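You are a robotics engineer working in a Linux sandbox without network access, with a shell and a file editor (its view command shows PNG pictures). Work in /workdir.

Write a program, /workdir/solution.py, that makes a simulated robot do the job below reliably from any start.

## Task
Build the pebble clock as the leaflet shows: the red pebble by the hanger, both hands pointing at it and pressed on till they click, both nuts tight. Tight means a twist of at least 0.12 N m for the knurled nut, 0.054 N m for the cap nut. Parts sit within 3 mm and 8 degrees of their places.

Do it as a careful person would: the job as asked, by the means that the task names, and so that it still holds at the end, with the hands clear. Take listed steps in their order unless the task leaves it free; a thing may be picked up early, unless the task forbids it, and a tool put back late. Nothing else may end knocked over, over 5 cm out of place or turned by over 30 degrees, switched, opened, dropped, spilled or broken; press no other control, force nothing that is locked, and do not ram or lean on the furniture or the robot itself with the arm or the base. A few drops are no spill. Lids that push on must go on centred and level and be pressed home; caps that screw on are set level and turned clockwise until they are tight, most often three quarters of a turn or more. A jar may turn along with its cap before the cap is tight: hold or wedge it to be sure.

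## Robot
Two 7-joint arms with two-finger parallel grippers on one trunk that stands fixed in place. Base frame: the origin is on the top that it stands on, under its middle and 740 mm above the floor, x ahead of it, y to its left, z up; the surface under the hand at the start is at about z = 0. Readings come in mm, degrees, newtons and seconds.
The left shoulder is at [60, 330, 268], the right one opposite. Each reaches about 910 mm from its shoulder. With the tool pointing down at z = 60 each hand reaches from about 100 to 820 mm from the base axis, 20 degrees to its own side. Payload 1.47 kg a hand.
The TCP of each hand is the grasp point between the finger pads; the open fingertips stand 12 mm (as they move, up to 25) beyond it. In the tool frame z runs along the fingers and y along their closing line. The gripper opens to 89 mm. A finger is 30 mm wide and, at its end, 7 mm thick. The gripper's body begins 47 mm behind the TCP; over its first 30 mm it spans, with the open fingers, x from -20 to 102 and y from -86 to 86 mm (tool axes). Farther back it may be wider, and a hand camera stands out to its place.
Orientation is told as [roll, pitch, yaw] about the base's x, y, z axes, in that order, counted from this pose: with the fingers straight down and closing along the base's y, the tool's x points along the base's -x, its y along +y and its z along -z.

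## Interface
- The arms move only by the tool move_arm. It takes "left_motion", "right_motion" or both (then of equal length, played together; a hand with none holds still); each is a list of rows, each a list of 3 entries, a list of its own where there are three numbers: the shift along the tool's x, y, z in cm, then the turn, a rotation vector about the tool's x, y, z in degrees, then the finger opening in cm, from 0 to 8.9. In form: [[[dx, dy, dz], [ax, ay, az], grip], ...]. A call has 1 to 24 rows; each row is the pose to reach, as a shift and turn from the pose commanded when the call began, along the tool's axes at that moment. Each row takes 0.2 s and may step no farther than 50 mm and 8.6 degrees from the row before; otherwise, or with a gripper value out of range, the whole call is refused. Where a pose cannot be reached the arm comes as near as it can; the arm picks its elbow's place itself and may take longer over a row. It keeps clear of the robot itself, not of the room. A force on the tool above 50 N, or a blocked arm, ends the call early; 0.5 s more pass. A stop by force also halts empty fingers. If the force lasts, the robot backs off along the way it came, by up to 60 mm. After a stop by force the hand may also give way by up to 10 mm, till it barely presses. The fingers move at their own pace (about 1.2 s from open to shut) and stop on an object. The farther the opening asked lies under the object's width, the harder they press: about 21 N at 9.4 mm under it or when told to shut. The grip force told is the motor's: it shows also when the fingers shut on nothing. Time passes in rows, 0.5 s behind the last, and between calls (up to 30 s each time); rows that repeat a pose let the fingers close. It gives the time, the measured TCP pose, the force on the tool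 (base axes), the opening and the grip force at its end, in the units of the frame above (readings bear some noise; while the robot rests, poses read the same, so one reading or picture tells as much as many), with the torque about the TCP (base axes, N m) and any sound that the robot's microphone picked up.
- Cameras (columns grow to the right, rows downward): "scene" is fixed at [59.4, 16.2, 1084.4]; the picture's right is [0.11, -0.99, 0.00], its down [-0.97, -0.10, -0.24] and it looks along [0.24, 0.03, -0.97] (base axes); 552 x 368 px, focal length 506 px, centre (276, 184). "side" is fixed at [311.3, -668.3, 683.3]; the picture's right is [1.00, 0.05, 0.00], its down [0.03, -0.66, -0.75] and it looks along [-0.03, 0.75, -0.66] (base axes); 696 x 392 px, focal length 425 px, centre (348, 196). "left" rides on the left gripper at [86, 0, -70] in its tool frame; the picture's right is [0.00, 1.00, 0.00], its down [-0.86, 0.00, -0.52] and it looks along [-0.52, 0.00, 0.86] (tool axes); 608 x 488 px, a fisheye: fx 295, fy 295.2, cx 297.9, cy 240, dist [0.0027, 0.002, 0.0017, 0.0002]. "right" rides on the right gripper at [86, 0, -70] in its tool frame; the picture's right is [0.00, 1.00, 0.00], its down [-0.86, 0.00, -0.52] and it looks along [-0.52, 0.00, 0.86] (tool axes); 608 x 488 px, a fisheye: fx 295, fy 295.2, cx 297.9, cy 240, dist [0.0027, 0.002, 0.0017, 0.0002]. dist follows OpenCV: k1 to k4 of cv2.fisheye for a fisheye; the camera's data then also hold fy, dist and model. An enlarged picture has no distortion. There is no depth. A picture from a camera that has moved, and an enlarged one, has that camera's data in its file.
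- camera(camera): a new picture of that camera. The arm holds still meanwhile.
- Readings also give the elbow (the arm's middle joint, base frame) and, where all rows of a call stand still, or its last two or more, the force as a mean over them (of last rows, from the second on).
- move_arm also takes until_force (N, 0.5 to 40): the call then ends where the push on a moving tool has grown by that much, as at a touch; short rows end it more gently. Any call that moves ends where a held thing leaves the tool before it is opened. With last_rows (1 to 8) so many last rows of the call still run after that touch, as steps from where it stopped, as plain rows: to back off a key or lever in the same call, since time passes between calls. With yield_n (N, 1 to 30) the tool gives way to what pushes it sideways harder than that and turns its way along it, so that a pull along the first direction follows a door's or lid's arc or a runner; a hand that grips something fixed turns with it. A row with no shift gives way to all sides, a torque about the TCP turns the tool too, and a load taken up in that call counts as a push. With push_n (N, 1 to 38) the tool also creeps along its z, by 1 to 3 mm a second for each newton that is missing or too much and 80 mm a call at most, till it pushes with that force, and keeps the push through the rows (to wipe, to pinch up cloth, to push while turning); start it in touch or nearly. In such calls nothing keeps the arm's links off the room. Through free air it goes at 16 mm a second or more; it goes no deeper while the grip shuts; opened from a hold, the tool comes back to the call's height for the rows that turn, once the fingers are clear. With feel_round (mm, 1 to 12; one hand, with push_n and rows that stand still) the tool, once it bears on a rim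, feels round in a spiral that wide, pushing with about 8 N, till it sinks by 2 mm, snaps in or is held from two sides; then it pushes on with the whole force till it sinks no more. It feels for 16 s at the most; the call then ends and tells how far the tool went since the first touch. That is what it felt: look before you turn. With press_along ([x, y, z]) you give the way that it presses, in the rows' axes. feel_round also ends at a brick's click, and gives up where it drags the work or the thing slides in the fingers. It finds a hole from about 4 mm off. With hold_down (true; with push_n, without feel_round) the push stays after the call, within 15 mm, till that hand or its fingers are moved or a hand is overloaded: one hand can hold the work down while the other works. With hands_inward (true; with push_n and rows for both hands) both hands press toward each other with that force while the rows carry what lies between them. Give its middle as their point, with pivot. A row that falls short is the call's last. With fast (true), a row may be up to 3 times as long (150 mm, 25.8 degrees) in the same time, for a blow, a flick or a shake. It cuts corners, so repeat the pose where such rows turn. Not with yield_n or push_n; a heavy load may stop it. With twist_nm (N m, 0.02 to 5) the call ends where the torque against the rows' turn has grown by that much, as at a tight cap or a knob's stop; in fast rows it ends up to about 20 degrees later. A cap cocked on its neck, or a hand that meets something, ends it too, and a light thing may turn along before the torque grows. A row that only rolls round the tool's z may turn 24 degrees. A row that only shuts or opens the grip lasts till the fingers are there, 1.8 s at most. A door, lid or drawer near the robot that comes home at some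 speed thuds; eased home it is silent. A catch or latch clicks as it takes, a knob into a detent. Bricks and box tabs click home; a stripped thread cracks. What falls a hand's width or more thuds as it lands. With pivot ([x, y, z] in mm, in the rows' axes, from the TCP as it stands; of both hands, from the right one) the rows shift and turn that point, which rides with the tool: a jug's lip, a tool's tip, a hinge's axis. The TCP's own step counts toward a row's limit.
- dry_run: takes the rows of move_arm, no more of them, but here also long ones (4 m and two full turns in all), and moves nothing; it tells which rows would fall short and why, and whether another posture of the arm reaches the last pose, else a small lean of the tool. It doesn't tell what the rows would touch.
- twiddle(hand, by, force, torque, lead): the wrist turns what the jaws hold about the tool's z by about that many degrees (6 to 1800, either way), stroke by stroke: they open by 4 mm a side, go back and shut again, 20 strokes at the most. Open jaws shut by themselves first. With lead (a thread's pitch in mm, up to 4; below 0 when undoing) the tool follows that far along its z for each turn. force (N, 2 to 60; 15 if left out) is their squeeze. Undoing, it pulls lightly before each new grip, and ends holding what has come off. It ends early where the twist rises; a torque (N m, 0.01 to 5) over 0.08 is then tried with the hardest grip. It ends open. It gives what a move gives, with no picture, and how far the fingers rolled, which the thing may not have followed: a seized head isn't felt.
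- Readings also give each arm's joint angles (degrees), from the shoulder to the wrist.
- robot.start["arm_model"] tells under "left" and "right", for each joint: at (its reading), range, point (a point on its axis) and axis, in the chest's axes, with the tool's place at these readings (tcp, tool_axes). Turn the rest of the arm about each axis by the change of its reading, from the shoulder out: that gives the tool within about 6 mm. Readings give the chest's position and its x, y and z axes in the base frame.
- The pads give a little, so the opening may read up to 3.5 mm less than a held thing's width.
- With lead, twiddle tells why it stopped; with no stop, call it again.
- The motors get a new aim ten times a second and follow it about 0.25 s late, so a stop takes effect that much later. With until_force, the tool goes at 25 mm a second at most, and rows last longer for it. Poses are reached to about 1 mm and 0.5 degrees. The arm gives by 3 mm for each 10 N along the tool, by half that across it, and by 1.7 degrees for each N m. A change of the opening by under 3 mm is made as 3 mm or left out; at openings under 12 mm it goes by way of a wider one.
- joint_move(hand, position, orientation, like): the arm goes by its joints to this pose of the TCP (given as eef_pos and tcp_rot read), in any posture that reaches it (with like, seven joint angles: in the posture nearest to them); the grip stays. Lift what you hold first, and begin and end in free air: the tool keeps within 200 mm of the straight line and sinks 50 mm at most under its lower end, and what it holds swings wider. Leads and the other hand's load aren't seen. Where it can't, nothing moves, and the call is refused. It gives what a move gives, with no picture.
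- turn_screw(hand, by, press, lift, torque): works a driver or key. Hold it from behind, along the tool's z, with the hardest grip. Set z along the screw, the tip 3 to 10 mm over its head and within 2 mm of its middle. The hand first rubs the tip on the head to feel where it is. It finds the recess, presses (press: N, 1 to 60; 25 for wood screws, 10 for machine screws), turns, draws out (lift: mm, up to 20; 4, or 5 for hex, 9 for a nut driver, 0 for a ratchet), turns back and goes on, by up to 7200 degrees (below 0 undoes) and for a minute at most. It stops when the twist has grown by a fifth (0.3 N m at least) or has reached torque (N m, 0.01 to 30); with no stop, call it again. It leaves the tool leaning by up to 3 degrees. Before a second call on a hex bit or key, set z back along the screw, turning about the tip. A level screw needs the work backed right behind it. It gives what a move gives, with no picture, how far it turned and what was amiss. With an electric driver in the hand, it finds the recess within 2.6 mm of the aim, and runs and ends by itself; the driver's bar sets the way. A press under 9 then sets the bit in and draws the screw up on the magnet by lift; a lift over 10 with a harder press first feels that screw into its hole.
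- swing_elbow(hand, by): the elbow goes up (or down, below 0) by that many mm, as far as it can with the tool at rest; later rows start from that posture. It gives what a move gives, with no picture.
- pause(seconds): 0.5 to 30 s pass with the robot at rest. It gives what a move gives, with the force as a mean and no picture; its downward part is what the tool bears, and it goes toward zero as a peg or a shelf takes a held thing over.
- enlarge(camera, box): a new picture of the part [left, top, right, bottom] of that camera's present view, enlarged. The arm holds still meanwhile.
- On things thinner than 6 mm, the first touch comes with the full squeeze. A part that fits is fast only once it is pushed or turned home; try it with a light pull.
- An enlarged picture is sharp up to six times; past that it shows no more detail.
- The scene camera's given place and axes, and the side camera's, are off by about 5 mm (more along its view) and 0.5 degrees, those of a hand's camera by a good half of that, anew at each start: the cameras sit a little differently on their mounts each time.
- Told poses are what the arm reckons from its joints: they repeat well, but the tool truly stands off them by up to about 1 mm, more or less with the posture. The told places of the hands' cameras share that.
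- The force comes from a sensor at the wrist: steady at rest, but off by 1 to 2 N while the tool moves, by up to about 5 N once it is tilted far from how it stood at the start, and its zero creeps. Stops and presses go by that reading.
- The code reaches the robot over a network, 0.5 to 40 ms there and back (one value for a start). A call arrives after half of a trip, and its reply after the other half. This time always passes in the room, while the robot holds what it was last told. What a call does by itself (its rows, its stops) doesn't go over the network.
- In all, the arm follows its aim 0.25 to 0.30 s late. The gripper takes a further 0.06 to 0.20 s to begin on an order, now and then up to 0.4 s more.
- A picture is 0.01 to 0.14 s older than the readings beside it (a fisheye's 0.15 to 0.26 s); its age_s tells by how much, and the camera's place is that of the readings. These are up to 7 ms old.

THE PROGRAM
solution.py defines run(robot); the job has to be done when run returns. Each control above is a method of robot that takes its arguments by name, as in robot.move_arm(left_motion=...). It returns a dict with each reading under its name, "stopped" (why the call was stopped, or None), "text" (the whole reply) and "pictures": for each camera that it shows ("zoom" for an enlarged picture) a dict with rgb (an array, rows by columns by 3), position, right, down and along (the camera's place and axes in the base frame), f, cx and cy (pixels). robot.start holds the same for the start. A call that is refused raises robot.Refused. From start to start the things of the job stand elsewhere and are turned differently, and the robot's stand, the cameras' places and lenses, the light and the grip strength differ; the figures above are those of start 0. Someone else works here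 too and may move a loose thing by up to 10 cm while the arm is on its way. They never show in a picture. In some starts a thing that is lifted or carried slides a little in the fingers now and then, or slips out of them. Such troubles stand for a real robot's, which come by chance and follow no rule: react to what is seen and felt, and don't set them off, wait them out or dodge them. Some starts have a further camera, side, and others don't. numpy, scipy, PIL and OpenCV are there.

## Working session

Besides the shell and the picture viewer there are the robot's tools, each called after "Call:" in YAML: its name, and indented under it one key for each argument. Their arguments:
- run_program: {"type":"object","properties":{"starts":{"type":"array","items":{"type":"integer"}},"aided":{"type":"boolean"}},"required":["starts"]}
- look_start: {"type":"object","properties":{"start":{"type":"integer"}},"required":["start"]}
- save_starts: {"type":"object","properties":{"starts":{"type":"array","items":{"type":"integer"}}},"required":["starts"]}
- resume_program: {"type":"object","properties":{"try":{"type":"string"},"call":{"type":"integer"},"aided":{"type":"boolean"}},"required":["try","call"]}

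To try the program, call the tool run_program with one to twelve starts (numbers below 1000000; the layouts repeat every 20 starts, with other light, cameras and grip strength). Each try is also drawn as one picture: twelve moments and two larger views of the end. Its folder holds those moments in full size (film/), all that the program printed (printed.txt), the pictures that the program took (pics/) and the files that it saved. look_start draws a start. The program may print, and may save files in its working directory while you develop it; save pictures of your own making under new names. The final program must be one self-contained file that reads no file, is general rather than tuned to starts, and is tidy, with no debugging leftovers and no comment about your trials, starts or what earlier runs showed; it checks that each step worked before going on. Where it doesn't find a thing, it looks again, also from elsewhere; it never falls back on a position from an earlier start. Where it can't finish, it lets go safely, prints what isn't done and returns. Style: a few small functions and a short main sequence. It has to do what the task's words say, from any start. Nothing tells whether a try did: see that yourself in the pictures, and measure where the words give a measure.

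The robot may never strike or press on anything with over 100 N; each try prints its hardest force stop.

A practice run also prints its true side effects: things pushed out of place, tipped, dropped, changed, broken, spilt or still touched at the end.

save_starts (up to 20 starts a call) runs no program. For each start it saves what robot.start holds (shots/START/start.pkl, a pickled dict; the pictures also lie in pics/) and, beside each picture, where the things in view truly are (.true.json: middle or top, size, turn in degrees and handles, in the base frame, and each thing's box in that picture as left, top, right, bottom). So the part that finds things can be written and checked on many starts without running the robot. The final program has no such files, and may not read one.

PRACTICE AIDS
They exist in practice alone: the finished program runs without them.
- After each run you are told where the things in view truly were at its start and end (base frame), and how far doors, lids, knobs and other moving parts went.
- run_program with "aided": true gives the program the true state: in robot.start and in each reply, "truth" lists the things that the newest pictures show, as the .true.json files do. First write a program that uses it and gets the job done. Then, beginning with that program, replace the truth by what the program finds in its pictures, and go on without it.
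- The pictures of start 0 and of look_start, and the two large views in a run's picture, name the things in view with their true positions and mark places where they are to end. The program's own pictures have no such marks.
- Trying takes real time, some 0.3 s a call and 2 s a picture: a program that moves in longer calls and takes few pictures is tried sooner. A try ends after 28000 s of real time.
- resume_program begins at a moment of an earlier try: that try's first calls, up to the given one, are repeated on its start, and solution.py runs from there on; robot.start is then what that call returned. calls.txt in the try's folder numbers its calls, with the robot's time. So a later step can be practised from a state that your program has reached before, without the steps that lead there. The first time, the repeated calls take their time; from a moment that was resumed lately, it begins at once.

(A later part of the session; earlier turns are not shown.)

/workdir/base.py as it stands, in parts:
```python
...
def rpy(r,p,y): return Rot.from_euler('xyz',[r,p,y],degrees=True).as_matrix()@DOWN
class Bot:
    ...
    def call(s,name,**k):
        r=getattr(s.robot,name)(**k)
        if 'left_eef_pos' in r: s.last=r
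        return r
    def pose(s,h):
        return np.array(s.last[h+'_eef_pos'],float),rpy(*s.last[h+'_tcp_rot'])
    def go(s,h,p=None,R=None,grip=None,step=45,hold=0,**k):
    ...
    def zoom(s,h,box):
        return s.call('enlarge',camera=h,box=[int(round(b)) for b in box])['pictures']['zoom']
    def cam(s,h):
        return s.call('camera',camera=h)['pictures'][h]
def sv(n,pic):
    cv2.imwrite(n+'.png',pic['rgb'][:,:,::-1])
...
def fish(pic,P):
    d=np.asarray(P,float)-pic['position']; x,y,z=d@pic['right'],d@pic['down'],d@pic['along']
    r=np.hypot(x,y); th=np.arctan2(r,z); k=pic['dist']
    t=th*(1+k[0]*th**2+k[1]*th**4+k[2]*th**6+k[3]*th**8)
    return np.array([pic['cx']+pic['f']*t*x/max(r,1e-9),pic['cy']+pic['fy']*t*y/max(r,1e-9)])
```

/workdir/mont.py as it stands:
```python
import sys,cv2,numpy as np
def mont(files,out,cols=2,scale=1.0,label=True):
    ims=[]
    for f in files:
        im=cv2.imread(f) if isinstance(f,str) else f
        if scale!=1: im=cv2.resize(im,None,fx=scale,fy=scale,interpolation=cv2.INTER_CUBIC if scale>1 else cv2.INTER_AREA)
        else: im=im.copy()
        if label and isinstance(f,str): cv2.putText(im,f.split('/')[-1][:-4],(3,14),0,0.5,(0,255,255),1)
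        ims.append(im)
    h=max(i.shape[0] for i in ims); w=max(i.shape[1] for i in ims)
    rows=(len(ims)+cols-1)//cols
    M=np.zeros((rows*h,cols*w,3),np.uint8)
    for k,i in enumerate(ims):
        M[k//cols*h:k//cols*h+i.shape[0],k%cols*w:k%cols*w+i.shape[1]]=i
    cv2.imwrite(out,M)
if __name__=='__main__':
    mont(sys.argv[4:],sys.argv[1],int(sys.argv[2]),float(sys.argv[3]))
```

```bash
cd /workdir/runs/005_start9; cut -c1-330 dry.txt; python3 ../../mont.py ../../v/a.png 3 0.9 g?.png
```

```text
[200, -330, 15] 0 right hand would fall short: row 1 (row 1: the arm would meet the robot's body; short by 73.0 mm and 0.0 degrees; no clear posture reaches the last pose from here; it does with the tool turned by [-21.0, 21.0, 0.0] degrees about the base axes)
[200, -330, 15] 45 right hand would fall short: row 1 (row 1: joint 2, 4 at its end (1 is at the shoulder); short by 53.0 mm and 9.0 degrees; another posture of the arm reaches the last pose)
[200, -330, 15] 90 right hand would fall short: row 1 (row 1: joint 2, 7 at its end (1 is at the shoulder); short by 80.0 mm and 29.0 degrees; no clear posture reaches the last pose from here; it does with the tool turned by [0.0, 30.0, 0.0] degrees about the base axes)
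[200, -330, 15] 135 right hand would fall short: row 1 (row 1: joint 2, 7 at its end (1 is at the shoulder); short by 119.0 mm and 63.0 degrees; another posture of the arm reaches the last pose)
[200, -330, 15] 179 right hand would fall short: row 1 (row 1: joint 2, 7 at its end (1 is at the shoulder); short by 145.0 mm and 102.0 degrees; another posture of the arm reaches the last pose)
[200, -330, 15] -135 right hand would fall short: row 1 (row 1: joint 2, 4 at its end (1 is at the shoulder); short by 54.0 mm and 28.0 degrees; another posture of the arm reaches the last pose)
[200, -330, 15] -90 right hand would fall short: row 1 (row 1: joint 2, 4 at its end (1 is at the shoulder); short by 54.0 mm and 18.0 degrees; no clear posture reaches the last pose from here; it does with the tool turned by [0.0, 30.0, 0.0] degrees about the base axes)
[200, -330, 15] -45 right hand would fall short: row 1 (row 1: joint 2, 4 at its end (1 is at the shoulder); short by 54.0 mm and 10.0 degrees; another posture of the arm reaches the last pose)
[180, -375, 15] 0 right hand would fall short: row 1 (row 1: the arm would meet the robot's body; short by 113.0 mm and 0.0 degrees; no clear posture reaches the last pose from here; it does with the tool turned by [0.0, 30.0, 0.0] degrees about the base axes)
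[180, -375, 15] 45 right hand would fall short: row 1 (row 1: the arm would meet the robot's body; short by 101.0 mm and 16.0 degrees; no clear posture reaches the last pose from here)
[180, -375, 15] 90 right hand would fall short: row 1 (row 1: joint 2, 7 at its end (1 is at the shoulder); short by 109.0 mm and 34.0 degrees; no clear posture reaches the last pose from here)
[180, -375, 15] 135 right hand would fall short: row 1 (row 1: joint 2, 7 at its end (1 is at the shoulder); short by 145.0 mm and 67.0 degrees; no clear posture reaches the last pose from here; it does with the tool turned by [-11.0, 11.0, 0.0] degrees about the base axes)
[180, -375, 15] 179 right hand would fall short: row 1 (row 1: joint 2, 7 at its end (1 is at the shoulder); short by 170.0 mm and 104.0 degrees; no clear posture reaches the last pose from here; it does with the tool turned by [15.0, 0.0, 0.0] degrees about the base axes)
[180, -375, 15] -135 right hand would fall short: row 1 (row 1: joint 2, 4 at its end (1 is at the shoulder); short by 83.0 mm and 38.0 degrees; no clear posture reaches the last pose from here)
[180, -375, 15] -90 right hand would fall short: row 1 (row 1: joint 2, 4 at its end (1 is at the shoulder); short by 81.0 mm and 24.0 degrees; no clear posture reaches the last pose from here)
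[180, -375, 15] -45 right hand would fall short: row 1 (row 1: joint 2, 4 at its end (1 is at the shoulder); short by 82.0 mm and 13.0 degrees; no clear posture reaches the last pose from here; it does with the tool turned by [0.0, 30.0, 0.0] degrees about the base axes)
[62, -188, 15] 0 right hand would fall short: row 1 (row 1: joint 2, 4 at its end (1 is at the shoulder); short by 92.0 mm and 0.0 degrees; no clear posture reaches the last pose from here; it does with the tool turned by [-15.0, 0.0, 0.0] degrees about the base axes)
[62, -188, 15] 45 right hand would fall short: row 1 (row 1: joint 2, 4 at its end (1 is at the shoulder); short by 92.0 mm and 12.0 degrees; another posture of the arm reaches the last pose)
[62, -188, 15] 90 right hand would fall short: row 1 (row 1: the arm would meet the robot's body; short by 134.0 mm and 38.0 degrees; no clear posture reaches the last pose from here; it does with the tool turned by [-21.0, -21.0, 0.0] degrees about the base axes)
[62, -188, 15] 135 right hand would fall short: row 1 (row 1: joint 2, 4 at its end (1 is at the shoulder); short by 92.0 mm and 39.0 degrees; another posture of the arm reaches the last pose)
[62, -188, 15] 179 right hand would fall short: row 1 (row 1: joint 2, 7 at its end (1 is at the shoulder); short by 135.0 mm and 76.0 degrees; no clear posture reaches the last pose from here; it does with the tool turned by [-11.0, -10.0, 0.0] degrees about the base axes)
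[62, -188, 15] -135 right hand would fall short: row 1 (row 1: joint 2, 4 at its end (1 is at the shoulder); short by 92.0 mm and 39.0 degrees; another posture of the arm reaches the last pose)
[62, -188, 15] -90 right hand would fall short: row 1 (row 1: joint 2, 4 at its end (1 is at the shoulder); short by 92.0 mm and 26.0 degrees; another posture of the arm reaches the last pose)
[62, -188, 15] -45 right hand would fall short: row 1 (row 1: joint 2, 4 at its end (1 is at the shoulder); short by 92.0 mm and 12.0 degrees; another posture of the arm reaches the last pose)
[103, -77, 15] 0 every row is in reach
[103, -77, 15] 45 every row is in reach
[103, -77, 15] 90 every row is in reach
[103, -77, 15] 135 right hand would fall short: row 1 (row 1: joint 7 at its end (1 is at the shoulder); short by 17.0 mm and 8.0 degrees; another posture of the arm reaches the last pose)
[103, -77, 15] 179 right hand would fall short: row 1 (row 1: joint 2, 7 at its end (1 is at the shoulder); short by 112.0 mm and 66.0 degrees; another posture of the arm reaches the last pose)
[103, -77, 15] -135 every row is in reach
[103, -77, 15] -90 every row is in reach
[103, -77, 15] -45 right hand would fall short: row 1 (row 1: the arm would meet the robot's body; short by 7.0 mm and 1.0 degrees; no clear posture reaches the last pose from here; it does with the tool turned by [-11.0, 11.0, 0.0] degrees about the base axes)
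[480, -250, 15] 0 every row is in reach
[480, -250, 15] 45 every row is in reach
[480, -250, 15] 90 right hand would fall short: row 1 (row 1: joint 7 at its end (1 is at the shoulder); short by 74.0 mm and 27.0 degrees; another posture of the arm reaches the last pose)
[480, -250, 15] 135 right hand would fall short: row 1 (row 1: joint 7 at its end (1 is at the shoulder); short by 122.0 mm and 66.0 degrees; another posture of the arm reaches the last pose)
[480, -250, 15] 179 right hand would fall short: row 1 (row 1: joint 2, 7 at its end (1 is at the shoulder); short by 148.0 mm and 105.0 degrees; another posture of the arm reaches the last pose)
[480, -250, 15] -135 every row is in reach
[480, -250, 15] -90 every row is in reach
[480, -250, 15] -45 every row is in reach
[341, 37, 60] 0 every row is in reach
[341, 37, 60] 45 every row is in reach
[341, 37, 60] 90 every row is in reach
[341, 37, 60] 135 right hand would fall short: row 1 (row 1: joint 7 at its end (1 is at the shoulder); short by 78.0 mm and 39.0 degrees; another posture of the arm reaches the last pose)
[341, 37, 60] 179 right hand would fall short: row 1 (row 1: joint 2, 7 at its end (1 is at the shoulder); short by 127.0 mm and 83.0 degrees; another posture of the arm reaches the last pose)
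[341, 37, 60] -135 every row is in reach
[341, 37, 60] -90 every row is in reach
[341, 37, 60] -45 every row is in reach
```

View /workdir/v/a.png

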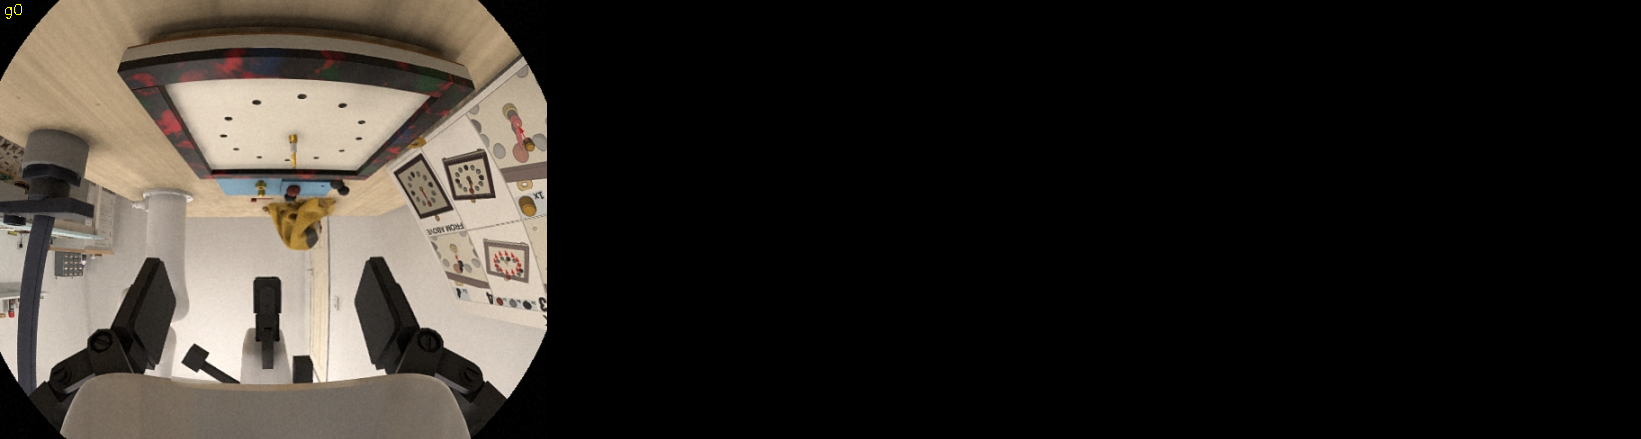

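```bash
cd /workdir; python3 - <<'E'
s=open('base.py').read()
s=s.replace("""        return s.call('enlarge',camera=h,box=[int(round(b)) for b in box])['pictures']['zoom']
""","""        box=np.clip(np.round(box),0,[608,488,608,488])
        z=s.call('enlarge',camera=h,box=[int(b) for b in box])['pictures']['zoom']
        return z
    def look(s,h,P,rad):
        p,R=s.pose(h); c=p+R@[86,0,-70]
        cam=dict(position=c,right=R@[0,1,0],down=R@[-.857,0,-.515],along=R@[-.515,0,.857],f=295,fy=295,cx=298,cy=240,dist=[0,0,0,0])
        u=fish(cam,P); w=295*rad/np.linalg.norm(np.array(P)-c)
        z=s.zoom(h,[u[0]-w,u[1]-w,u[0]+w,u[1]+w]); z['tool']=s.pose(h); z['hand']=h
        return z
    def exact(s,h,p,R=None,tol=0.25,**k):
        R=s.pose(h)[1] if R is None else R
        for i in range(5):
            r=s.go(h,p,R,hold=2,**k)
            q,S=s.pose(h)
            if np.linalg.norm(q-p)<tol and Rot.from_matrix(S.T@R).magnitude()<np.radians(.25): break
        return r
""")
s+='''
def keep(n,z):
    sv(n,z); pickle.dump(z,open(n+'.pkl','wb'))
def st(r,h='right'):
    return '%s %s F%s M%s g%.1f/%.1f %s'%(r[h+'_eef_pos'],r[h+'_tcp_rot'],r[h+'_ft_force'],r[h+'_moment'],r[h+'_finger_gap'],r[h+'_grip_force'],r['stopped'])
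def extra(r):
    return [l for l in r['text'].split('\\n') if not l.startswith(('left_','right_','chest','clock','left joints','right joints'))]
def aim(P,dist,az,el,spin=0):
    """tool pose whose camera sits at azimuth az, elevation el from P, looking so that P is el-59 off"""
    pass
'''
open('base.py','w').write(s)
E
cat > e4.py <<'E'
def run(robot):
    b=Bot(robot)
    C=np.array([341-14.5,37,36])
    r=b.go('right',[320,-100,200]); print(st(r))
    for i in range(3):
        r=b.call('pause',seconds=0.5); print(st(r))
    for i in range(4):
        r=b.go('right',[320,-100,200],rpy(0,0,0),hold=2); print('corr',st(r))
    for d in (0.2,0.4,0.6,0.4,0.2,0):
        r=b.go('right',[320+d,-100,200+d],rpy(0,0,0),hold=2); print('small',d,st(r))
    for h in ('right','left'):
        k=0
        for yaw,zz,back in ((0,150,20),(0,250,40),(-60,150,20),(-120,150,20),(-180,150,20),(-180,230,0),(-240,150,20),(-120,110,30),(0,110,30)):
            R=rpy(0,0,yaw)
            p,R0=b.pose(h)
            y0=getattr(b,'y',0)
            if abs(yaw-y0)>100: b.go(h,None,rpy(0,0,(yaw+y0)/2))
            b.y=yaw
            r=b.go(h,C*[1,1,0]+[0,0,zz]+R[:,0]*back,R,hold=3); print(st(r,h),r[h+'_joint angles'])
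            keep('c%s%d'%(h[0],k),b.look(h,C,85)); k+=1
        if h=='right': b.go('right',[330,-300,250])
E
cat base.py e4.py > solution.py
```

```text
(no output)
```

Call:
run_program:
  starts: [9]
  aided: true

```text
start 9: the program ran to its end; ended at 70 s after 55 calls; force stops 0; side effects: none; picture: runs/006_start9/film.png
truly, at the start (base frame, mm): clock dial middle [341.0, 37.0, 33.0], turned -91.0 degrees; pegged pebble middle [350.0, -200.0, 24.0], turned -152.0 degrees; pegged pebble middle [264.0, 366.0, 23.0], turned 85.0 degrees; pegged pebble middle [264.0, 310.0, 23.0], turned -155.0 degrees; pegged pebble middle [350.0, -260.0, 24.0], turned 14.0 degrees; pegged pebble middle [264.0, 254.0, 23.0], turned 43.0 degrees; pegged pebble middle [320.0, 366.0, 23.0], turned -129.0 degrees; pegged pebble middle [421.0, -158.0, 22.0], turned 92.0 degrees; pegged pebble middle [320.0, 310.0, 23.0], turned -136.0 degrees; pegged pebble middle [320.0, 254.0, 23.0], turned 129.0 degrees; pegged pebble middle [458.0, -240.0, 14.0], turned 17.0 degrees; pegged pebble middle [376.0, 366.0, 23.0], turned 177.0 degrees; pegged pebble middle [376.0, 310.0, 23.0], turned -177.0 degrees; knurled nut middle [290.0, -208.0, 18.0], turned 90.0 degrees; hour hand middle [241.0, -125.0, 10.0], turned -17.0 degrees; minute hand middle [290.0, -396.0, 5.0], turned -93.0 degrees
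truly, at the end (base frame, mm): clock dial middle [341.0, 37.0, 33.0], turned -91.0 degrees; pegged pebble middle [350.0, -200.0, 24.0], turned -152.0 degrees; pegged pebble middle [264.0, 366.0, 23.0], turned 85.0 degrees; pegged pebble middle [264.0, 310.0, 23.0], turned -155.0 degrees; pegged pebble middle [350.0, -260.0, 24.0], turned 14.0 degrees; pegged pebble middle [264.0, 254.0, 23.0], turned 43.0 degrees; pegged pebble middle [320.0, 366.0, 23.0], turned -129.0 degrees; pegged pebble middle [421.0, -158.0, 22.0], turned 92.0 degrees; pegged pebble middle [320.0, 310.0, 23.0], turned -136.0 degrees; pegged pebble middle [320.0, 254.0, 23.0], turned 129.0 degrees; pegged pebble middle [458.0, -240.0, 14.0], turned 17.0 degrees; pegged pebble middle [376.0, 366.0, 23.0], turned 177.0 degrees; pegged pebble middle [376.0, 310.0, 23.0], turned -177.0 degrees; knurled nut middle [290.0, -208.0, 18.0], turned 90.0 degrees; hour hand middle [241.0, -125.0, 10.0], turned -17.0 degrees; minute hand middle [290.0, -396.0, 5.0], turned -93.0 degrees
 g88.9/0.0 None
[305.6, 37.5, 150.2] [0.0, 0.0, 0.0] F[0.0, -0.2, 0.0] M[0.02, 0.01, 0.0] g88.9/0.0 None [35.7, 0.5, 20.6, 130.0, -0.3, 49.5, -123.6]
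[286.6, 36.6, 250.0] [0.0, 0.0, 0.1] F[-0.2, 0.0, -0.2] M[-0.01, -0.02, 0.0] g88.9/0.0 None [36.2, -8.8, 20.8, 122.2, 3.4, 66.1, -124.6]
[316.8, 54.2, 149.8] [-0.1, -0.2, -59.9] F[0.0, -0.1, 0.0] M[0.02, 0.0, 0.0] g88.9/0.1 None [34.1, 4.6, 22.5, 125.5, -2.4, 50.5, -62.1]
[335.9, 54.6, 149.8] [-0.1, 0.2, -119.8] F[-0.1, 0.1, 0.1] M[-0.01, -0.02, 0.0] g88.9/0.1 None [35.6, 6.3, 19.1, 123.4, -2.5, 50.5, -4.0]
[346.8, 36.7, 150.3] [-0.2, 0.2, -179.9] F[-0.1, 0.1, 0.0] M[-0.02, -0.01, 0.0] g88.9/0.1 None [36.7, 4.7, 15.5, 125.2, -1.7, 50.1, 53.2]
[327.0, 37.1, 230.3] [0.1, -0.1, 179.8] F[-0.1, -0.1, -0.1] M[0.02, -0.01, 0.01] g88.9/0.1 None [37.1, -3.0, 16.5, 119.7, 1.0, 63.2, 53.4]
[336.0, 19.9, 149.9] [0.4, 0.1, 119.9] F[0.0, -0.1, 0.1] M[0.02, 0.01, 0.01] g88.9/0.0 None [35.1, 1.5, 16.6, 128.8, -0.5, 50.1, 112.2]
[341.5, 63.3, 110.1] [0.0, -0.1, -120.5] F[-0.1, -0.3, 0.0] M[0.05, -0.01, 0.01] g88.9/0.0 None [33.1, 12.7, 22.0, 123.1, -6.7, 45.4, -0.2]
[296.7, 37.1, 110.2] [0.2, 0.0, 0.0] F[0.2, -0.1, 0.0] M[0.02, 0.03, 0.0] g88.9/0.0 None [19.4, 4.8, 37.9, 133.7, -4.1, 42.4, -119.8]
[318.5, 69.9, 161.0] [0.1, -0.1, 0.0] F[-0.2, -0.3, 0.1] M[0.04, -0.02, 0.0] g88.9/0.0 None [-43.6, -72.7, 69.7, 137.8, 63.5, 90.1, 175.4]
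[318.5, 70.0, 161.0] [0.0, 0.0, 0.0] F[-0.1, -0.3, 0.1] M[0.04, -0.01, 0.0] g88.9/0.1 None [-43.7, -72.6, 69.7, 137.9, 63.5, 90.0, 175.4]
[316.6, 54.0, 149.8] [0.0, 0.0, -60.0] F[0.1, 0.0, 0.0] M[0.0, 0.02, 0.01] g88.9/0.1 None [-40.0, -63.1, 73.4, 137.6, 60.0, 80.7, 120.9]
[336.4, 54.0, 150.3] [0.1, 0.1, -120.2] F[0.1, -0.4, -0.1] M[0.05, 0.01, 0.0] g88.9/0.0 None [-40.3, -50.2, 75.7, 136.2, 52.1, 70.5, 64.8]
[346.7, 37.4, 149.9] [0.0, -0.2, -179.8] F[-0.1, -0.1, -0.1] M[0.01, -0.01, 0.0] g88.9/0.0 None [-40.1, -35.7, 79.4, 133.7, 41.1, 61.3, 14.3]
[326.0, 37.2, 230.3] [0.1, 0.0, 179.8] F[0.2, 0.0, -0.1] M[0.0, 0.02, 0.0] g88.9/0.1 None [-29.9, -40.4, 64.2, 128.9, 37.3, 74.9, 16.3]
[336.7, 19.5, 150.5] [0.0, 0.1, 120.2] F[-0.1, -0.5, -0.3] M[0.07, -0.01, 0.0] g88.9/0.0 None [-31.9, -20.6, 77.3, 134.4, 25.5, 53.1, -31.2]
[341.8, 62.9, 109.8] [-0.1, 0.2, -120.1] F[-0.2, -0.2, 0.1] M[0.04, -0.03, 0.0] g88.9/0.0 None [-43.8, -47.5, 82.7, 139.1, 54.7, 63.2, 62.9]
[302.2, 39.3, 110.4] [0.0, 0.0, -7.3] F[-0.1, 0.0, 0.3] M[-0.01, -0.01, 0.0] g88.9/0.1 None [-38.2, -63.0, 79.9, 139.6, 64.8, 75.9, 175.6]
```

```bash
cd /workdir/runs/006_start9; cat printed.txt | head -20; python3 ../../mont.py ../../v/a.png 6 0.45 c??.png
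```

```text
[319.8, -100.0, 199.9] [0.1, -0.1, 0.1] F[-0.1, -0.3, 0.0] M[0.05, -0.01, -0.01] g88.9/0.0 None
[319.9, -100.0, 200.0] [0.0, 0.0, 0.1] F[0.0, -0.1, 0.1] M[0.02, 0.0, 0.0] g88.9/0.0 None
[319.9, -100.0, 200.0] [0.0, 0.0, 0.1] F[0.0, -0.1, 0.1] M[0.02, 0.01, 0.0] g88.9/0.0 None
[319.9, -100.0, 200.0] [0.0, 0.0, 0.1] F[0.1, -0.2, 0.0] M[0.03, 0.01, 0.0] g88.9/0.0 None
corr [319.9, -100.0, 200.0] [0.0, 0.0, 0.1] F[0.1, -0.1, 0.1] M[0.01, 0.03, 0.0] g88.9/0.0 None
corr [319.9, -100.0, 200.0] [0.0, 0.0, 0.0] F[0.1, -0.1, 0.1] M[0.02, 0.01, 0.0] g88.9/0.0 None
corr [319.9, -100.0, 200.0] [0.0, 0.0, 0.1] F[0.0, -0.2, 0.0] M[0.03, 0.0, 0.0] g88.9/0.0 None
corr [319.9, -100.0, 199.9] [0.0, 0.0, -0.5] F[0.0, -0.2, 0.2] M[0.04, 0.0, 0.0] g88.9/0.0 None
small 0.2 [319.9, -100.0, 199.9] [0.0, 0.0, 0.0] F[0.0, -0.1, 0.0] M[0.03, 0.0, 0.0] g88.9/0.1 None
small 0.4 [321.0, -99.9, 201.0] [0.0, 0.0, 0.0] F[-0.2, -0.1, -0.1] M[0.01, -0.02, 0.0] g88.9/0.0 None
small 0.6 [320.9, -100.1, 199.9] [0.0, 0.0, 0.0] F[-0.1, 0.0, 0.0] M[0.0, -0.02, 0.01] g88.9/0.1 None
small 0.4 [319.8, -100.2, 200.8] [0.0, 0.0, 0.0] F[-0.1, 0.0, -0.2] M[0.0, -0.01, 0.0] g88.9/0.0 None
small 0.2 [320.9, -99.9, 200.6] [0.0, 0.0, 0.0] F[0.0, 0.1, 0.0] M[0.0, 0.0, 0.0] g88.9/0.1 None
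small 0 [319.7, -100.0, 199.5] [0.0, 0.0, 0.0] F[0.1, 0.0, 0.0] M[0.0, 0.0, 0.0] g88.9/0.0 None
[305.6, 37.5, 150.2] [0.0, 0.0, 0.0] F[0.0, -0.2, 0.0] M[0.02, 0.01, 0.0] g88.9/0.0 None [35.7, 0.5, 20.6, 130.0, -0.3, 49.5, -123.6]
[286.6, 36.6, 250.0] [0.0, 0.0, 0.1] F[-0.2, 0.0, -0.2] M[-0.01, -0.02, 0.0] g88.9/0.0 None [36.2, -8.8, 20.8, 122.2, 3.4, 66.1, -124.6]
[316.8, 54.2, 149.8] [-0.1, -0.2, -59.9] F[0.0, -0.1, 0.0] M[0.02, 0.0, 0.0] g88.9/0.1 None [34.1, 4.6, 22.5, 125.5, -2.4, 50.5, -62.1]
[335.9, 54.6, 149.8] [-0.1, 0.2, -119.8] F[-0.1, 0.1, 0.1] M[-0.01, -0.02, 0.0] g88.9/0.1 None [35.6, 6.3, 19.1, 123.4, -2.5, 50.5, -4.0]
[346.8, 36.7, 150.3] [-0.2, 0.2, -179.9] F[-0.1, 0.1, 0.0] M[-0.02, -0.01, 0.0] g88.9/0.1 None [36.7, 4.7, 15.5, 125.2, -1.7, 50.1, 53.2]
[327.0, 37.1, 230.3] [0.1, -0.1, 179.8] F[-0.1, -0.1, -0.1] M[0.02, -0.01, 0.01] g88.9/0.1 None [37.1, -3.0, 16.5, 119.7, 1.0, 63.2, 53.4]
```

View /workdir/v/a.png

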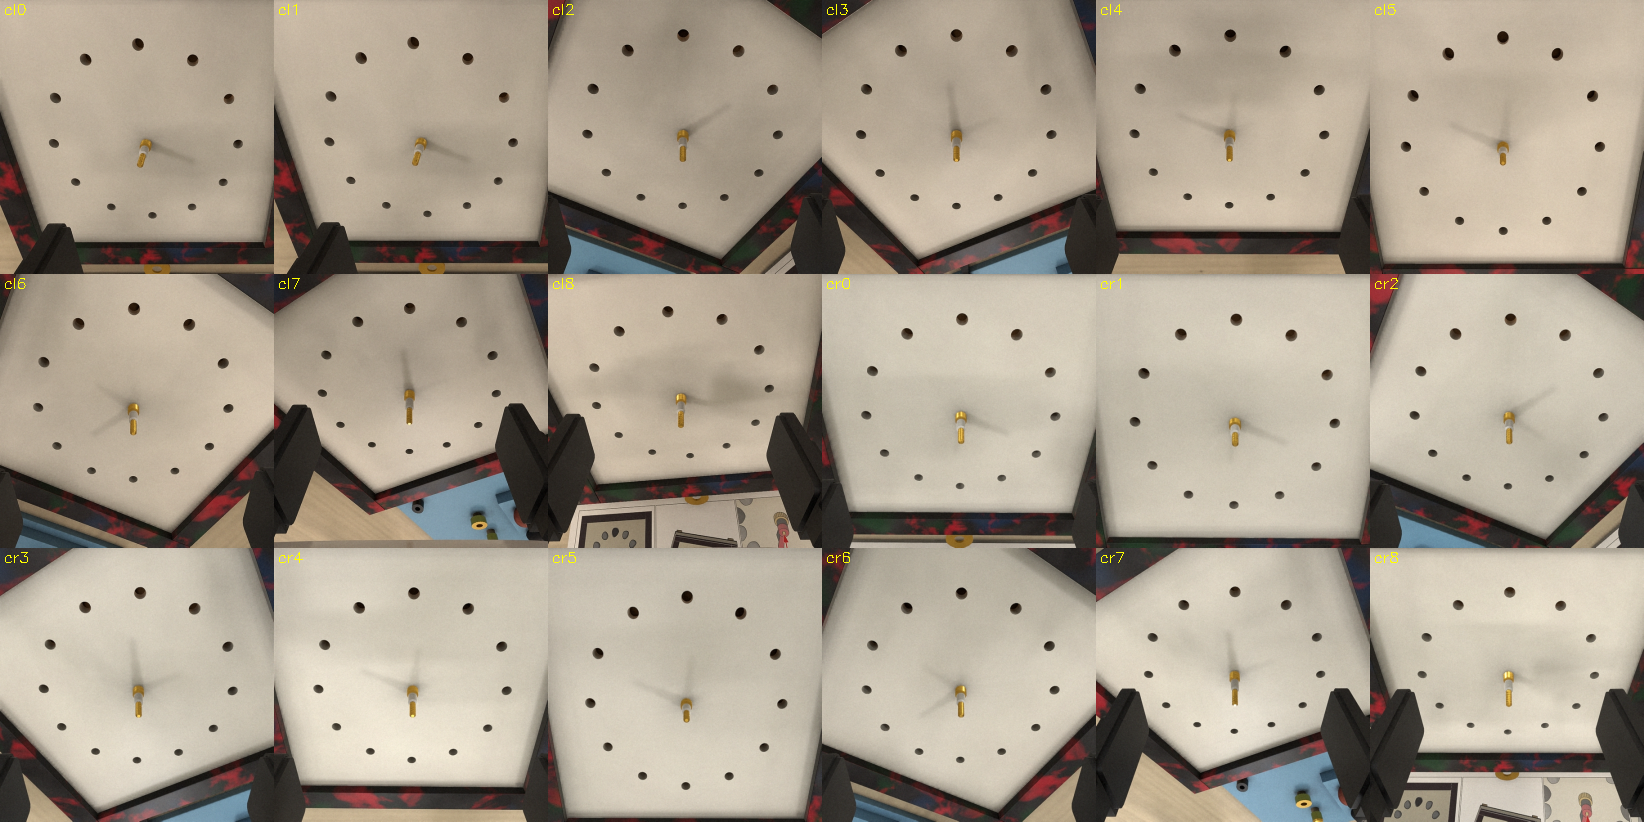

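```bash
cd /workdir; cat > cal.py <<'E'
from base import *
from scipy.optimize import least_squares
import glob,sys
def holes(z):
    g=z['rgb'].astype(np.float32).mean(2)
    bg=cv2.morphologyEx(cv2.GaussianBlur(g,(0,0),1.5),cv2.MORPH_CLOSE,cv2.getStructuringElement(cv2.MORPH_ELLIPSE,(41,41)))
    q=cv2.GaussianBlur(g,(0,0),.8)/bg
    n,lab,stt,cen=cv2.connectedComponentsWithStats((q<.72).astype(np.uint8))
    return cen[1:][(stt[1:,4]>50)&(stt[1:,4]<900)],stt[1:,4][(stt[1:,4]>50)&(stt[1:,4]<900)]
def proj(z,P,m):
    A=np.array([z['right'],z['down'],z['along']]).T
    pos=z['position']+A@m[:3]; A=A@Rot.from_rotvec(m[3:6],degrees=True).as_matrix()
    d=(P-pos)@A
    return d[:,:2]/d[:,2:]*z['f']+[z['cx'],z['cy']]
def ring(c):
    a=np.radians(c[3]+30*np.arange(12))
    return np.c_[c[0]+c[4]*np.cos(a),c[1]+c[4]*np.sin(a),np.full(12,c[2])]
if __name__=='__main__':
  for h in 'rl':
    Z=[pickle.load(open(f,'rb')) for f in sorted(glob.glob(f'runs/006_start9/c{h}?.pkl'))]
    H=[holes(z)[0] for z in Z]
    def res(x):
        out=[]
        for z,hh in zip(Z,H):
            u=proj(z,ring(x[6:]),x[:6]); d=np.linalg.norm(u[:,None]-hh[None],axis=2)
            out.append((u-hh[d.argmin(1)])*np.linalg.norm(z['position']-x[6:9])/z['f'])
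        return np.array(out)
    x=np.r_[np.zeros(6),326.5,37,36,-1,62]
    s=least_squares(lambda x:np.r_[res(x).ravel(),x[:3]*.02],x,loss='soft_l1',f_scale=.5)
    print(h,np.round(s.x,2)); r=res(s.x)
    print(np.round(r.mean(1),2).tolist(),np.round(r.std(1).mean(1),2))
    z=Z[0]; p,R=z['tool']; print(R.T@(z['position']-p),R.T@z['along'],R.T@z['right'])
E
python3 cal.py
```

```text
r [-1.1100e+00  2.0300e+00 -1.2860e+01  2.5000e-01 -6.0000e-02  6.0000e-02
  3.2562e+02  3.7940e+01  4.2850e+01 -5.3000e-01  6.8070e+01]
[[0.06, 0.32], [-0.0, 0.09], [-0.16, -0.03], [-0.05, 0.0], [0.01, 0.1], [-0.04, -0.19], [0.28, -0.07], [-0.04, -0.18], [-0.03, -0.02]] [0.02 0.02 0.06 0.03 0.05 0.02 0.06 0.04 0.07]
[ 87.5   0.5 -69.4] [-5.167e-01  8.000e-04  8.562e-01] [ 5.e-04  1.e+00 -6.e-04]
l [ 7.6000e-01  4.8440e+01 -8.0620e+01 -1.1000e-01  4.0000e-01 -3.0000e-02
  3.2658e+02  3.7100e+01  1.2543e+02 -1.8000e-01  6.7850e+01]
[[0.35, 0.03], [-0.31, 0.04], [-0.23, 0.17], [-0.04, -0.03], [0.09, 0.15], [0.11, -0.07], [-0.18, -0.19], [-0.13, -0.02], [0.42, -0.06]] [0.06 0.03 0.02 0.03 0.05 0.02 0.02 0.04 0.04]
[ 86.77839279   0.22173923 -69.75128226] [-0.51620608  0.00110529  0.85640549] [ 1.09580954e-03  1.00000267e+00 -6.56584182e-04]
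```

```bash
cd /workdir; cat > lib.py <<'E'
import numpy as np, cv2, time, pickle, traceback
from scipy.spatial.transform import Rotation as Rot
from scipy.optimize import least_squares
DOWN=np.diag([-1.,1.,-1.]); UP=np.array([0,0,1.])
def unit(v):
    v=np.asarray(v,float); return v/np.linalg.norm(v)
def rot(v): return Rot.from_rotvec(np.asarray(v,float),degrees=True).as_matrix()
def rv(R): return Rot.from_matrix(R).as_rotvec(degrees=True)
def rpy(r,p,y): return Rot.from_euler('xyz',[r,p,y],degrees=True).as_matrix()@DOWN
def tool(yaw,lean=0): return rpy(0,lean,yaw)   # lean>0 lifts the camera's side
def ring(c):
    a=np.radians(c[3]+30*np.arange(12))
    return np.c_[c[0]+68*np.cos(a),c[1]+68*np.sin(a),np.full(12,c[2])]
class View:
    def __init__(s,pic,mount,pose=None):
        s.rgb=pic['rgb']; s.f=pic['f']; s.c=np.array([pic['cx'],pic['cy']]); s.pose=pose
        A=np.array([pic['right'],pic['down'],pic['along']]).T
        u,_,v=np.linalg.svd(A); s.A0=u@v; s.p0=np.array(pic['position']); s.set(mount)
    def set(s,m):
        s.p=s.p0+s.A0@m[:3]; s.A=s.A0@rot(m[3:6]); return s
    def px(s,P):
        d=(np.asarray(P,float)-s.p)@s.A
        return d[...,:2]/d[...,2:]*s.f+s.c
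    def ray(s,u):
        u=(np.asarray(u,float)-s.c)/s.f
        d=np.concatenate([u,np.ones(u.shape[:-1]+(1,))],-1)@s.A.T
        return d/np.linalg.norm(d,axis=-1,keepdims=True)
    def on(s,u,z):
        d=s.ray(u); return s.p+d*((z-s.p[2])/d[...,2:])
def spots(v):
    g=v.rgb.astype(np.float32).mean(2)
    bg=cv2.morphologyEx(cv2.GaussianBlur(g,(0,0),1.5),cv2.MORPH_CLOSE,cv2.getStructuringElement(cv2.MORPH_ELLIPSE,(41,41)))
    q=cv2.GaussianBlur(g,(0,0),.8)/bg
    n,lab,stt,cen=cv2.connectedComponentsWithStats((q<.72).astype(np.uint8))
    return cen[1:][(stt[1:,4]>50)&(stt[1:,4]<900)]
class Arm:
    def __init__(s,b,h):
        s.b=b; s.h=h; s.robot=b.robot; s.grip=min(89,b.last[h+'_finger_gap']); s.mount=np.zeros(6)
        m=b.robot.start['arm_model'][h]; s.m=m
        s.q0=np.array(m['at']); s.pts=np.array(m['point'])+[0,0,268]; s.ax=np.array([unit(a) for a in m['axis']])
        s.tcp0=np.array(m['tcp'])+[0,0,268]; s.R0=np.array(m['tool_axes']).T; s.lim=np.array(m['range'])
        s.side=1 if h=='left' else -1
    def get(s,k): return s.b.last[s.h+'_'+k]
    def pose(s): return np.array(s.get('eef_pos'),float),rpy(*s.get('tcp_rot'))
    def fk(s,q):
        R=np.eye(3); t=np.zeros(3); P=[]; A=[]
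        for p,a,d in zip(s.pts,s.ax,q-s.q0):
            P.append(R@p+t); A.append(R@a); S=rot(a*d); t=t+R@(p-S@p); R=R@S
        return R@s.tcp0+t,R@s.R0,np.array(P),np.array(A)
    def ik(s,p,R,q=None):
        base=s.pts[0]; az=np.degrees(np.arctan2(p[1]-base[1],p[0]-base[0]))
        if q is None:
            q=np.array([az*s.ax[0][2],0,0,110,0,60,0.]); S=s.fk(q)[1]
            q[6]=np.degrees(np.arctan2(np.cross(S[:,0],R[:,0])[2],S[:,0]@R[:,0]))*s.fk(q)[3][6][2]
        q=np.array(q,float); W=np.array([1,1,.05,1,1,1,1])
        for i in range(60):
            t,S,P,A=s.fk(q); e=np.r_[p-t,np.radians(rv(R@S.T))*200]
            if np.linalg.norm(e)<.05: return q
            J=np.r_[np.cross(A,t-P).T,A.T*200]
            dq=np.degrees(W*(J.T@np.linalg.solve((J*W)@J.T+30*np.eye(6),e)))
            q=np.clip(q+dq/max(1,abs(dq).max()/20),s.lim[:,0]+2,s.lim[:,1]-2)
    def jump(s,p,R,q=None):
        q=s.ik(np.array(p,float),R,q)
        k={} if q is None else dict(like=list(q))
        return s.b.call('joint_move',hand=s.h,position=[float(x) for x in p],orientation=list(Rot.from_matrix(R@DOWN).as_euler('xyz',degrees=True)),**k)
    def go(s,p=None,R=None,grip=None,step=45,hold=0,**k):
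        p0,R0=s.pose()
        p=p0 if p is None else np.asarray(p,float); R=R0 if R is None else R
        if grip is not None: s.grip=grip
        d=R0.T@(p-p0); a=rv(R0.T@R)
        n=int(max(1,np.ceil(np.linalg.norm(d)/step),np.ceil(np.linalg.norm(a)/8.3)))
        if n+hold>24:
            s.go((p+p0)/2,R0@rot(a/2),step=step,**k)
            return s.go(p,R,step=step,hold=hold,**k)
        return s.rows([(d*min(i,n)/n,a*min(i,n)/n) for i in range(1,n+1+hold)],**k)
    def rows(s,L,**k):
        return s.b.call('move_arm',**{s.h+'_motion':[[list(np.array(d)/10),list(np.array(a,float)),s.grip/10] for d,a in L]},**k)
    def still(s,n=2,grip=None,**k):
        if grip is not None: s.grip=grip
        return s.rows([([0,0,0],[0,0,0])]*n,**k)
    def by(s,d,**k):
        d=s.pose()[1].T@np.array(d,float); n=int(np.ceil(np.linalg.norm(d)/k.pop('step',20)))
        return s.rows([(d*i/n,[0,0,0]) for i in range(1,n+1)],**k)
    def exact(s,p,R=None,tol=0.35,**k):
        R=s.pose()[1] if R is None else R
        for i in range(5):
            r=s.go(p,R,hold=2,**k); q,S=s.pose()
            if np.linalg.norm((q-p)[:2])<tol and np.linalg.norm(rv(S.T@R))<.4: break
        return r
    def look(s,P,rad):
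        p,R=s.pose(); c=p+R@[86.5,0,-70]; d=(np.array(P)-c)@R
        x,y,z=d[1],-.857*d[0]-.516*d[2],-.516*d[0]+.857*d[2]
        r=max(np.hypot(x,y),1e-6); u=np.array([298,240])+295*np.arctan2(r,z)*np.array([x,y])/r
        w=295*rad/np.linalg.norm(d)
        box=np.clip(np.round(np.r_[u-w,u+w]),0,[608,488,608,488])
        z=s.b.call('enlarge',camera=s.h,box=[int(b) for b in box])['pictures']['zoom']
        return View(z,s.mount,s.pose())
    def st(s,r=None):
        r=r or s.b.last; h=s.h
        return '%s %s F%s M%s g%.1f/%.1f %s %s'%(r[h+'_eef_pos'],r[h+'_tcp_rot'],r[h+'_ft_force'],r[h+'_moment'],r[h+'_finger_gap'],r[h+'_grip_force'],r['stopped'],extra(r))
class Bot:
    def __init__(s,robot):
        s.robot=robot; s.last=robot.start; s.L=Arm(s,'left'); s.R=Arm(s,'right')
    def call(s,name,**k):
        r=getattr(s.robot,name)(**k)
        if 'left_eef_pos' in r: s.last=r
        return r
def calibrate(a,C):
    V=[]
    for yaw,lean in ((-30,0),(-120,0),(-210,0),(-120,25),(-120,-20)):
        R=tool(yaw,lean); p=C-R[:,2]*115+R[:,0]*20
        a.jump(p,R); a.still(3); V.append(a.look(C,90))
    H=[spots(v) for v in V]
    def res(x):
        out=[]
        for v,hh in zip(V,H):
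            u=v.set(x[:6]).px(ring(x[6:])); d=np.linalg.norm(u[:,None]-hh[None],axis=2)
            out.append((u-hh[d.argmin(1)])*np.linalg.norm(v.p-x[6:9])/v.f)
        return np.array(out)
    best=min((least_squares(lambda x:np.r_[res(x).ravel(),x[:3]*.02],np.r_[np.zeros(6),C,y],loss='soft_l1',f_scale=.5) for y in (0,15)),key=lambda s:s.cost)
    r=res(best.x); print('cal',a.h,np.round(best.x,2).tolist(),np.round(np.median(r,1),2).tolist())
    a.mount=best.x[:6]; return best.x[6:]
def keep(n,v):
    cv2.imwrite(n+'.png',v.rgb[:,:,::-1]); pickle.dump(v.__dict__,open(n+'.pkl','wb'))
def load(f):
    v=View.__new__(View); v.__dict__.update(pickle.load(open(f,'rb'))); return v
def extra(r):
    return [l for l in r['text'].split('\n') if not l.startswith(('left_','right_','chest','clock','left joints','right joints'))]
def dial_truth(T):
    d=[t for t in T if t['name']=='clock dial'][0]; a=np.radians(d['yaw']+90)
    return np.array([d['centre'][0]-14.5*np.cos(a),d['centre'][1]-14.5*np.sin(a),37.]),d['yaw']+90
def run(robot):
    try: main(robot)
    except Exception: traceback.print_exc()
E
cat > e5.py <<'E'
def main(robot):
    b=Bot(robot); L,R=b.L,b.R
    T=robot.start['truth']; C,yaw=dial_truth(T)
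    R.go([330,-100,260]); D=calibrate(R,C)
    R.jump([350,-300,200],tool(-90))
    DL=calibrate(L,C)
    # shaft from the side
    L.jump([D[0],D[1]+60,130],tool(-90,-30)); L.go([D[0],D[1]+50,110],hold=3); print(L.st())
    keep('shaft',L.look([D[0],D[1],52],30))
    keep('frame',L.look([D[0],D[1]-100,40],130))
    L.jump([300,160,170],tool(-90,-50)); L.still(3)
    for k,(yaw,g) in enumerate(((-90,89),(0,89),(0,20),(-90,20),(-90,0))):
        R.jump([300,-20,130],tool(yaw)); R.still(3,grip=g); R.still(3); print(R.st())
        keep('g%d'%k,L.look([300,-20,190],130))
        keep('f%d'%k,L.look([300,-20,135],50))
    pickle.dump((D,DL,L.mount,R.mount),open('cal.pkl','wb'))
E
cat lib.py e5.py > solution.py
```

```text
(no output)
```

Call:
run_program:
  starts: [9]
  aided: true

```text
start 9: the program ran to its end; ended at 74 s after 63 calls; force stops 0; side effects: none; picture: runs/007_start9/film.png
truly, at the start (base frame, mm): clock dial middle [341.0, 37.0, 33.0], turned -91.0 degrees; pegged pebble middle [350.0, -200.0, 24.0], turned -152.0 degrees; pegged pebble middle [264.0, 366.0, 23.0], turned 85.0 degrees; pegged pebble middle [264.0, 310.0, 23.0], turned -155.0 degrees; pegged pebble middle [350.0, -260.0, 24.0], turned 14.0 degrees; pegged pebble middle [264.0, 254.0, 23.0], turned 43.0 degrees; pegged pebble middle [320.0, 366.0, 23.0], turned -129.0 degrees; pegged pebble middle [421.0, -158.0, 22.0], turned 92.0 degrees; pegged pebble middle [320.0, 310.0, 23.0], turned -136.0 degrees; pegged pebble middle [320.0, 254.0, 23.0], turned 129.0 degrees; pegged pebble middle [458.0, -240.0, 14.0], turned 17.0 degrees; pegged pebble middle [376.0, 366.0, 23.0], turned 177.0 degrees; pegged pebble middle [376.0, 310.0, 23.0], turned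 -177.0 degrees; knurled nut middle [290.0, -208.0, 18.0], turned 90.0 degrees; hour hand middle [241.0, -125.0, 10.0], turned -17.0 degrees; minute hand middle [290.0, -396.0, 5.0], turned -93.0 degrees
truly, at the end (base frame, mm): clock dial middle [341.0, 37.0, 33.0], turned -91.0 degrees; pegged pebble middle [350.0, -200.0, 24.0], turned -152.0 degrees; pegged pebble middle [264.0, 366.0, 23.0], turned 85.0 degrees; pegged pebble middle [264.0, 310.0, 23.0], turned -155.0 degrees; pegged pebble middle [350.0, -260.0, 24.0], turned 14.0 degrees; pegged pebble middle [264.0, 254.0, 23.0], turned 43.0 degrees; pegged pebble middle [320.0, 366.0, 23.0], turned -129.0 degrees; pegged pebble middle [421.0, -158.0, 22.0], turned 92.0 degrees; pegged pebble middle [320.0, 310.0, 23.0], turned -136.0 degrees; pegged pebble middle [320.0, 254.0, 23.0], turned 129.0 degrees; pegged pebble middle [458.0, -240.0, 14.0], turned 17.0 degrees; pegged pebble middle [376.0, 366.0, 23.0], turned 177.0 degrees; pegged pebble middle [376.0, 310.0, 23.0], turned -177.0 degrees; knurled nut middle [290.0, -208.0, 18.0], turned 90.0 degrees; hour hand middle [241.0, -125.0, 10.0], turned -17.0 degrees; minute hand middle [290.0, -396.0, 5.0], turned -93.0 degrees
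cal right [-0.53, -2.7, -4.57, 0.3, -0.23, 0.32, 325.6, 37.94, 33.34, 29.16] [[0.07, -0.0], [-0.01, 0.06], [-0.03, -0.07], [-0.09, 0.01], [0.05, 0.0]]
cal left [0.61, 1.15, -2.61, -0.14, 0.39, 0.03, 326.29, 37.01, 33.84, -0.25] [[0.08, 0.05], [-0.03, 0.18], [0.02, -0.06], [0.12, -0.11], [-0.16, -0.1]]
[325.2, 88.1, 110.4] [0.2, -30.1, -90.2] F[0.3, 0.1, 0.1] M[0.0, 0.04, 0.0] g88.9/0.0 None []
[299.9, -20.0, 129.6] [0.0, -0.1, -90.0] F[0.1, -0.2, 0.1] M[0.03, 0.01, 0.0] g88.9/0.0 None []
[299.8, -19.9, 129.4] [0.1, -0.1, 0.0] F[0.1, -0.2, 0.2] M[0.03, 0.01, 0.0] g88.9/0.0 None []
[299.8, -19.9, 129.8] [0.1, -0.1, 0.0] F[-0.1, -0.1, 0.2] M[0.01, -0.01, 0.0] g20.5/0.1 None []
[299.7, -19.8, 129.5] [0.0, -0.1, -90.0] F[-0.1, -0.2, 0.2] M[0.02, -0.02, 0.0] g20.5/0.0 None []
[299.7, -19.8, 129.5] [0.0, -0.1, -90.0] F[-0.2, -0.1, 0.0] M[0.02, -0.03, 0.01] g0.0/19.5 None []
```

```bash
cd /workdir/runs/007_start9; python3 ../../mont.py ../../v/a.png 3 0.9 shaft.png frame.png g[0-3].png f[024].png
```

```text
(no output)
```

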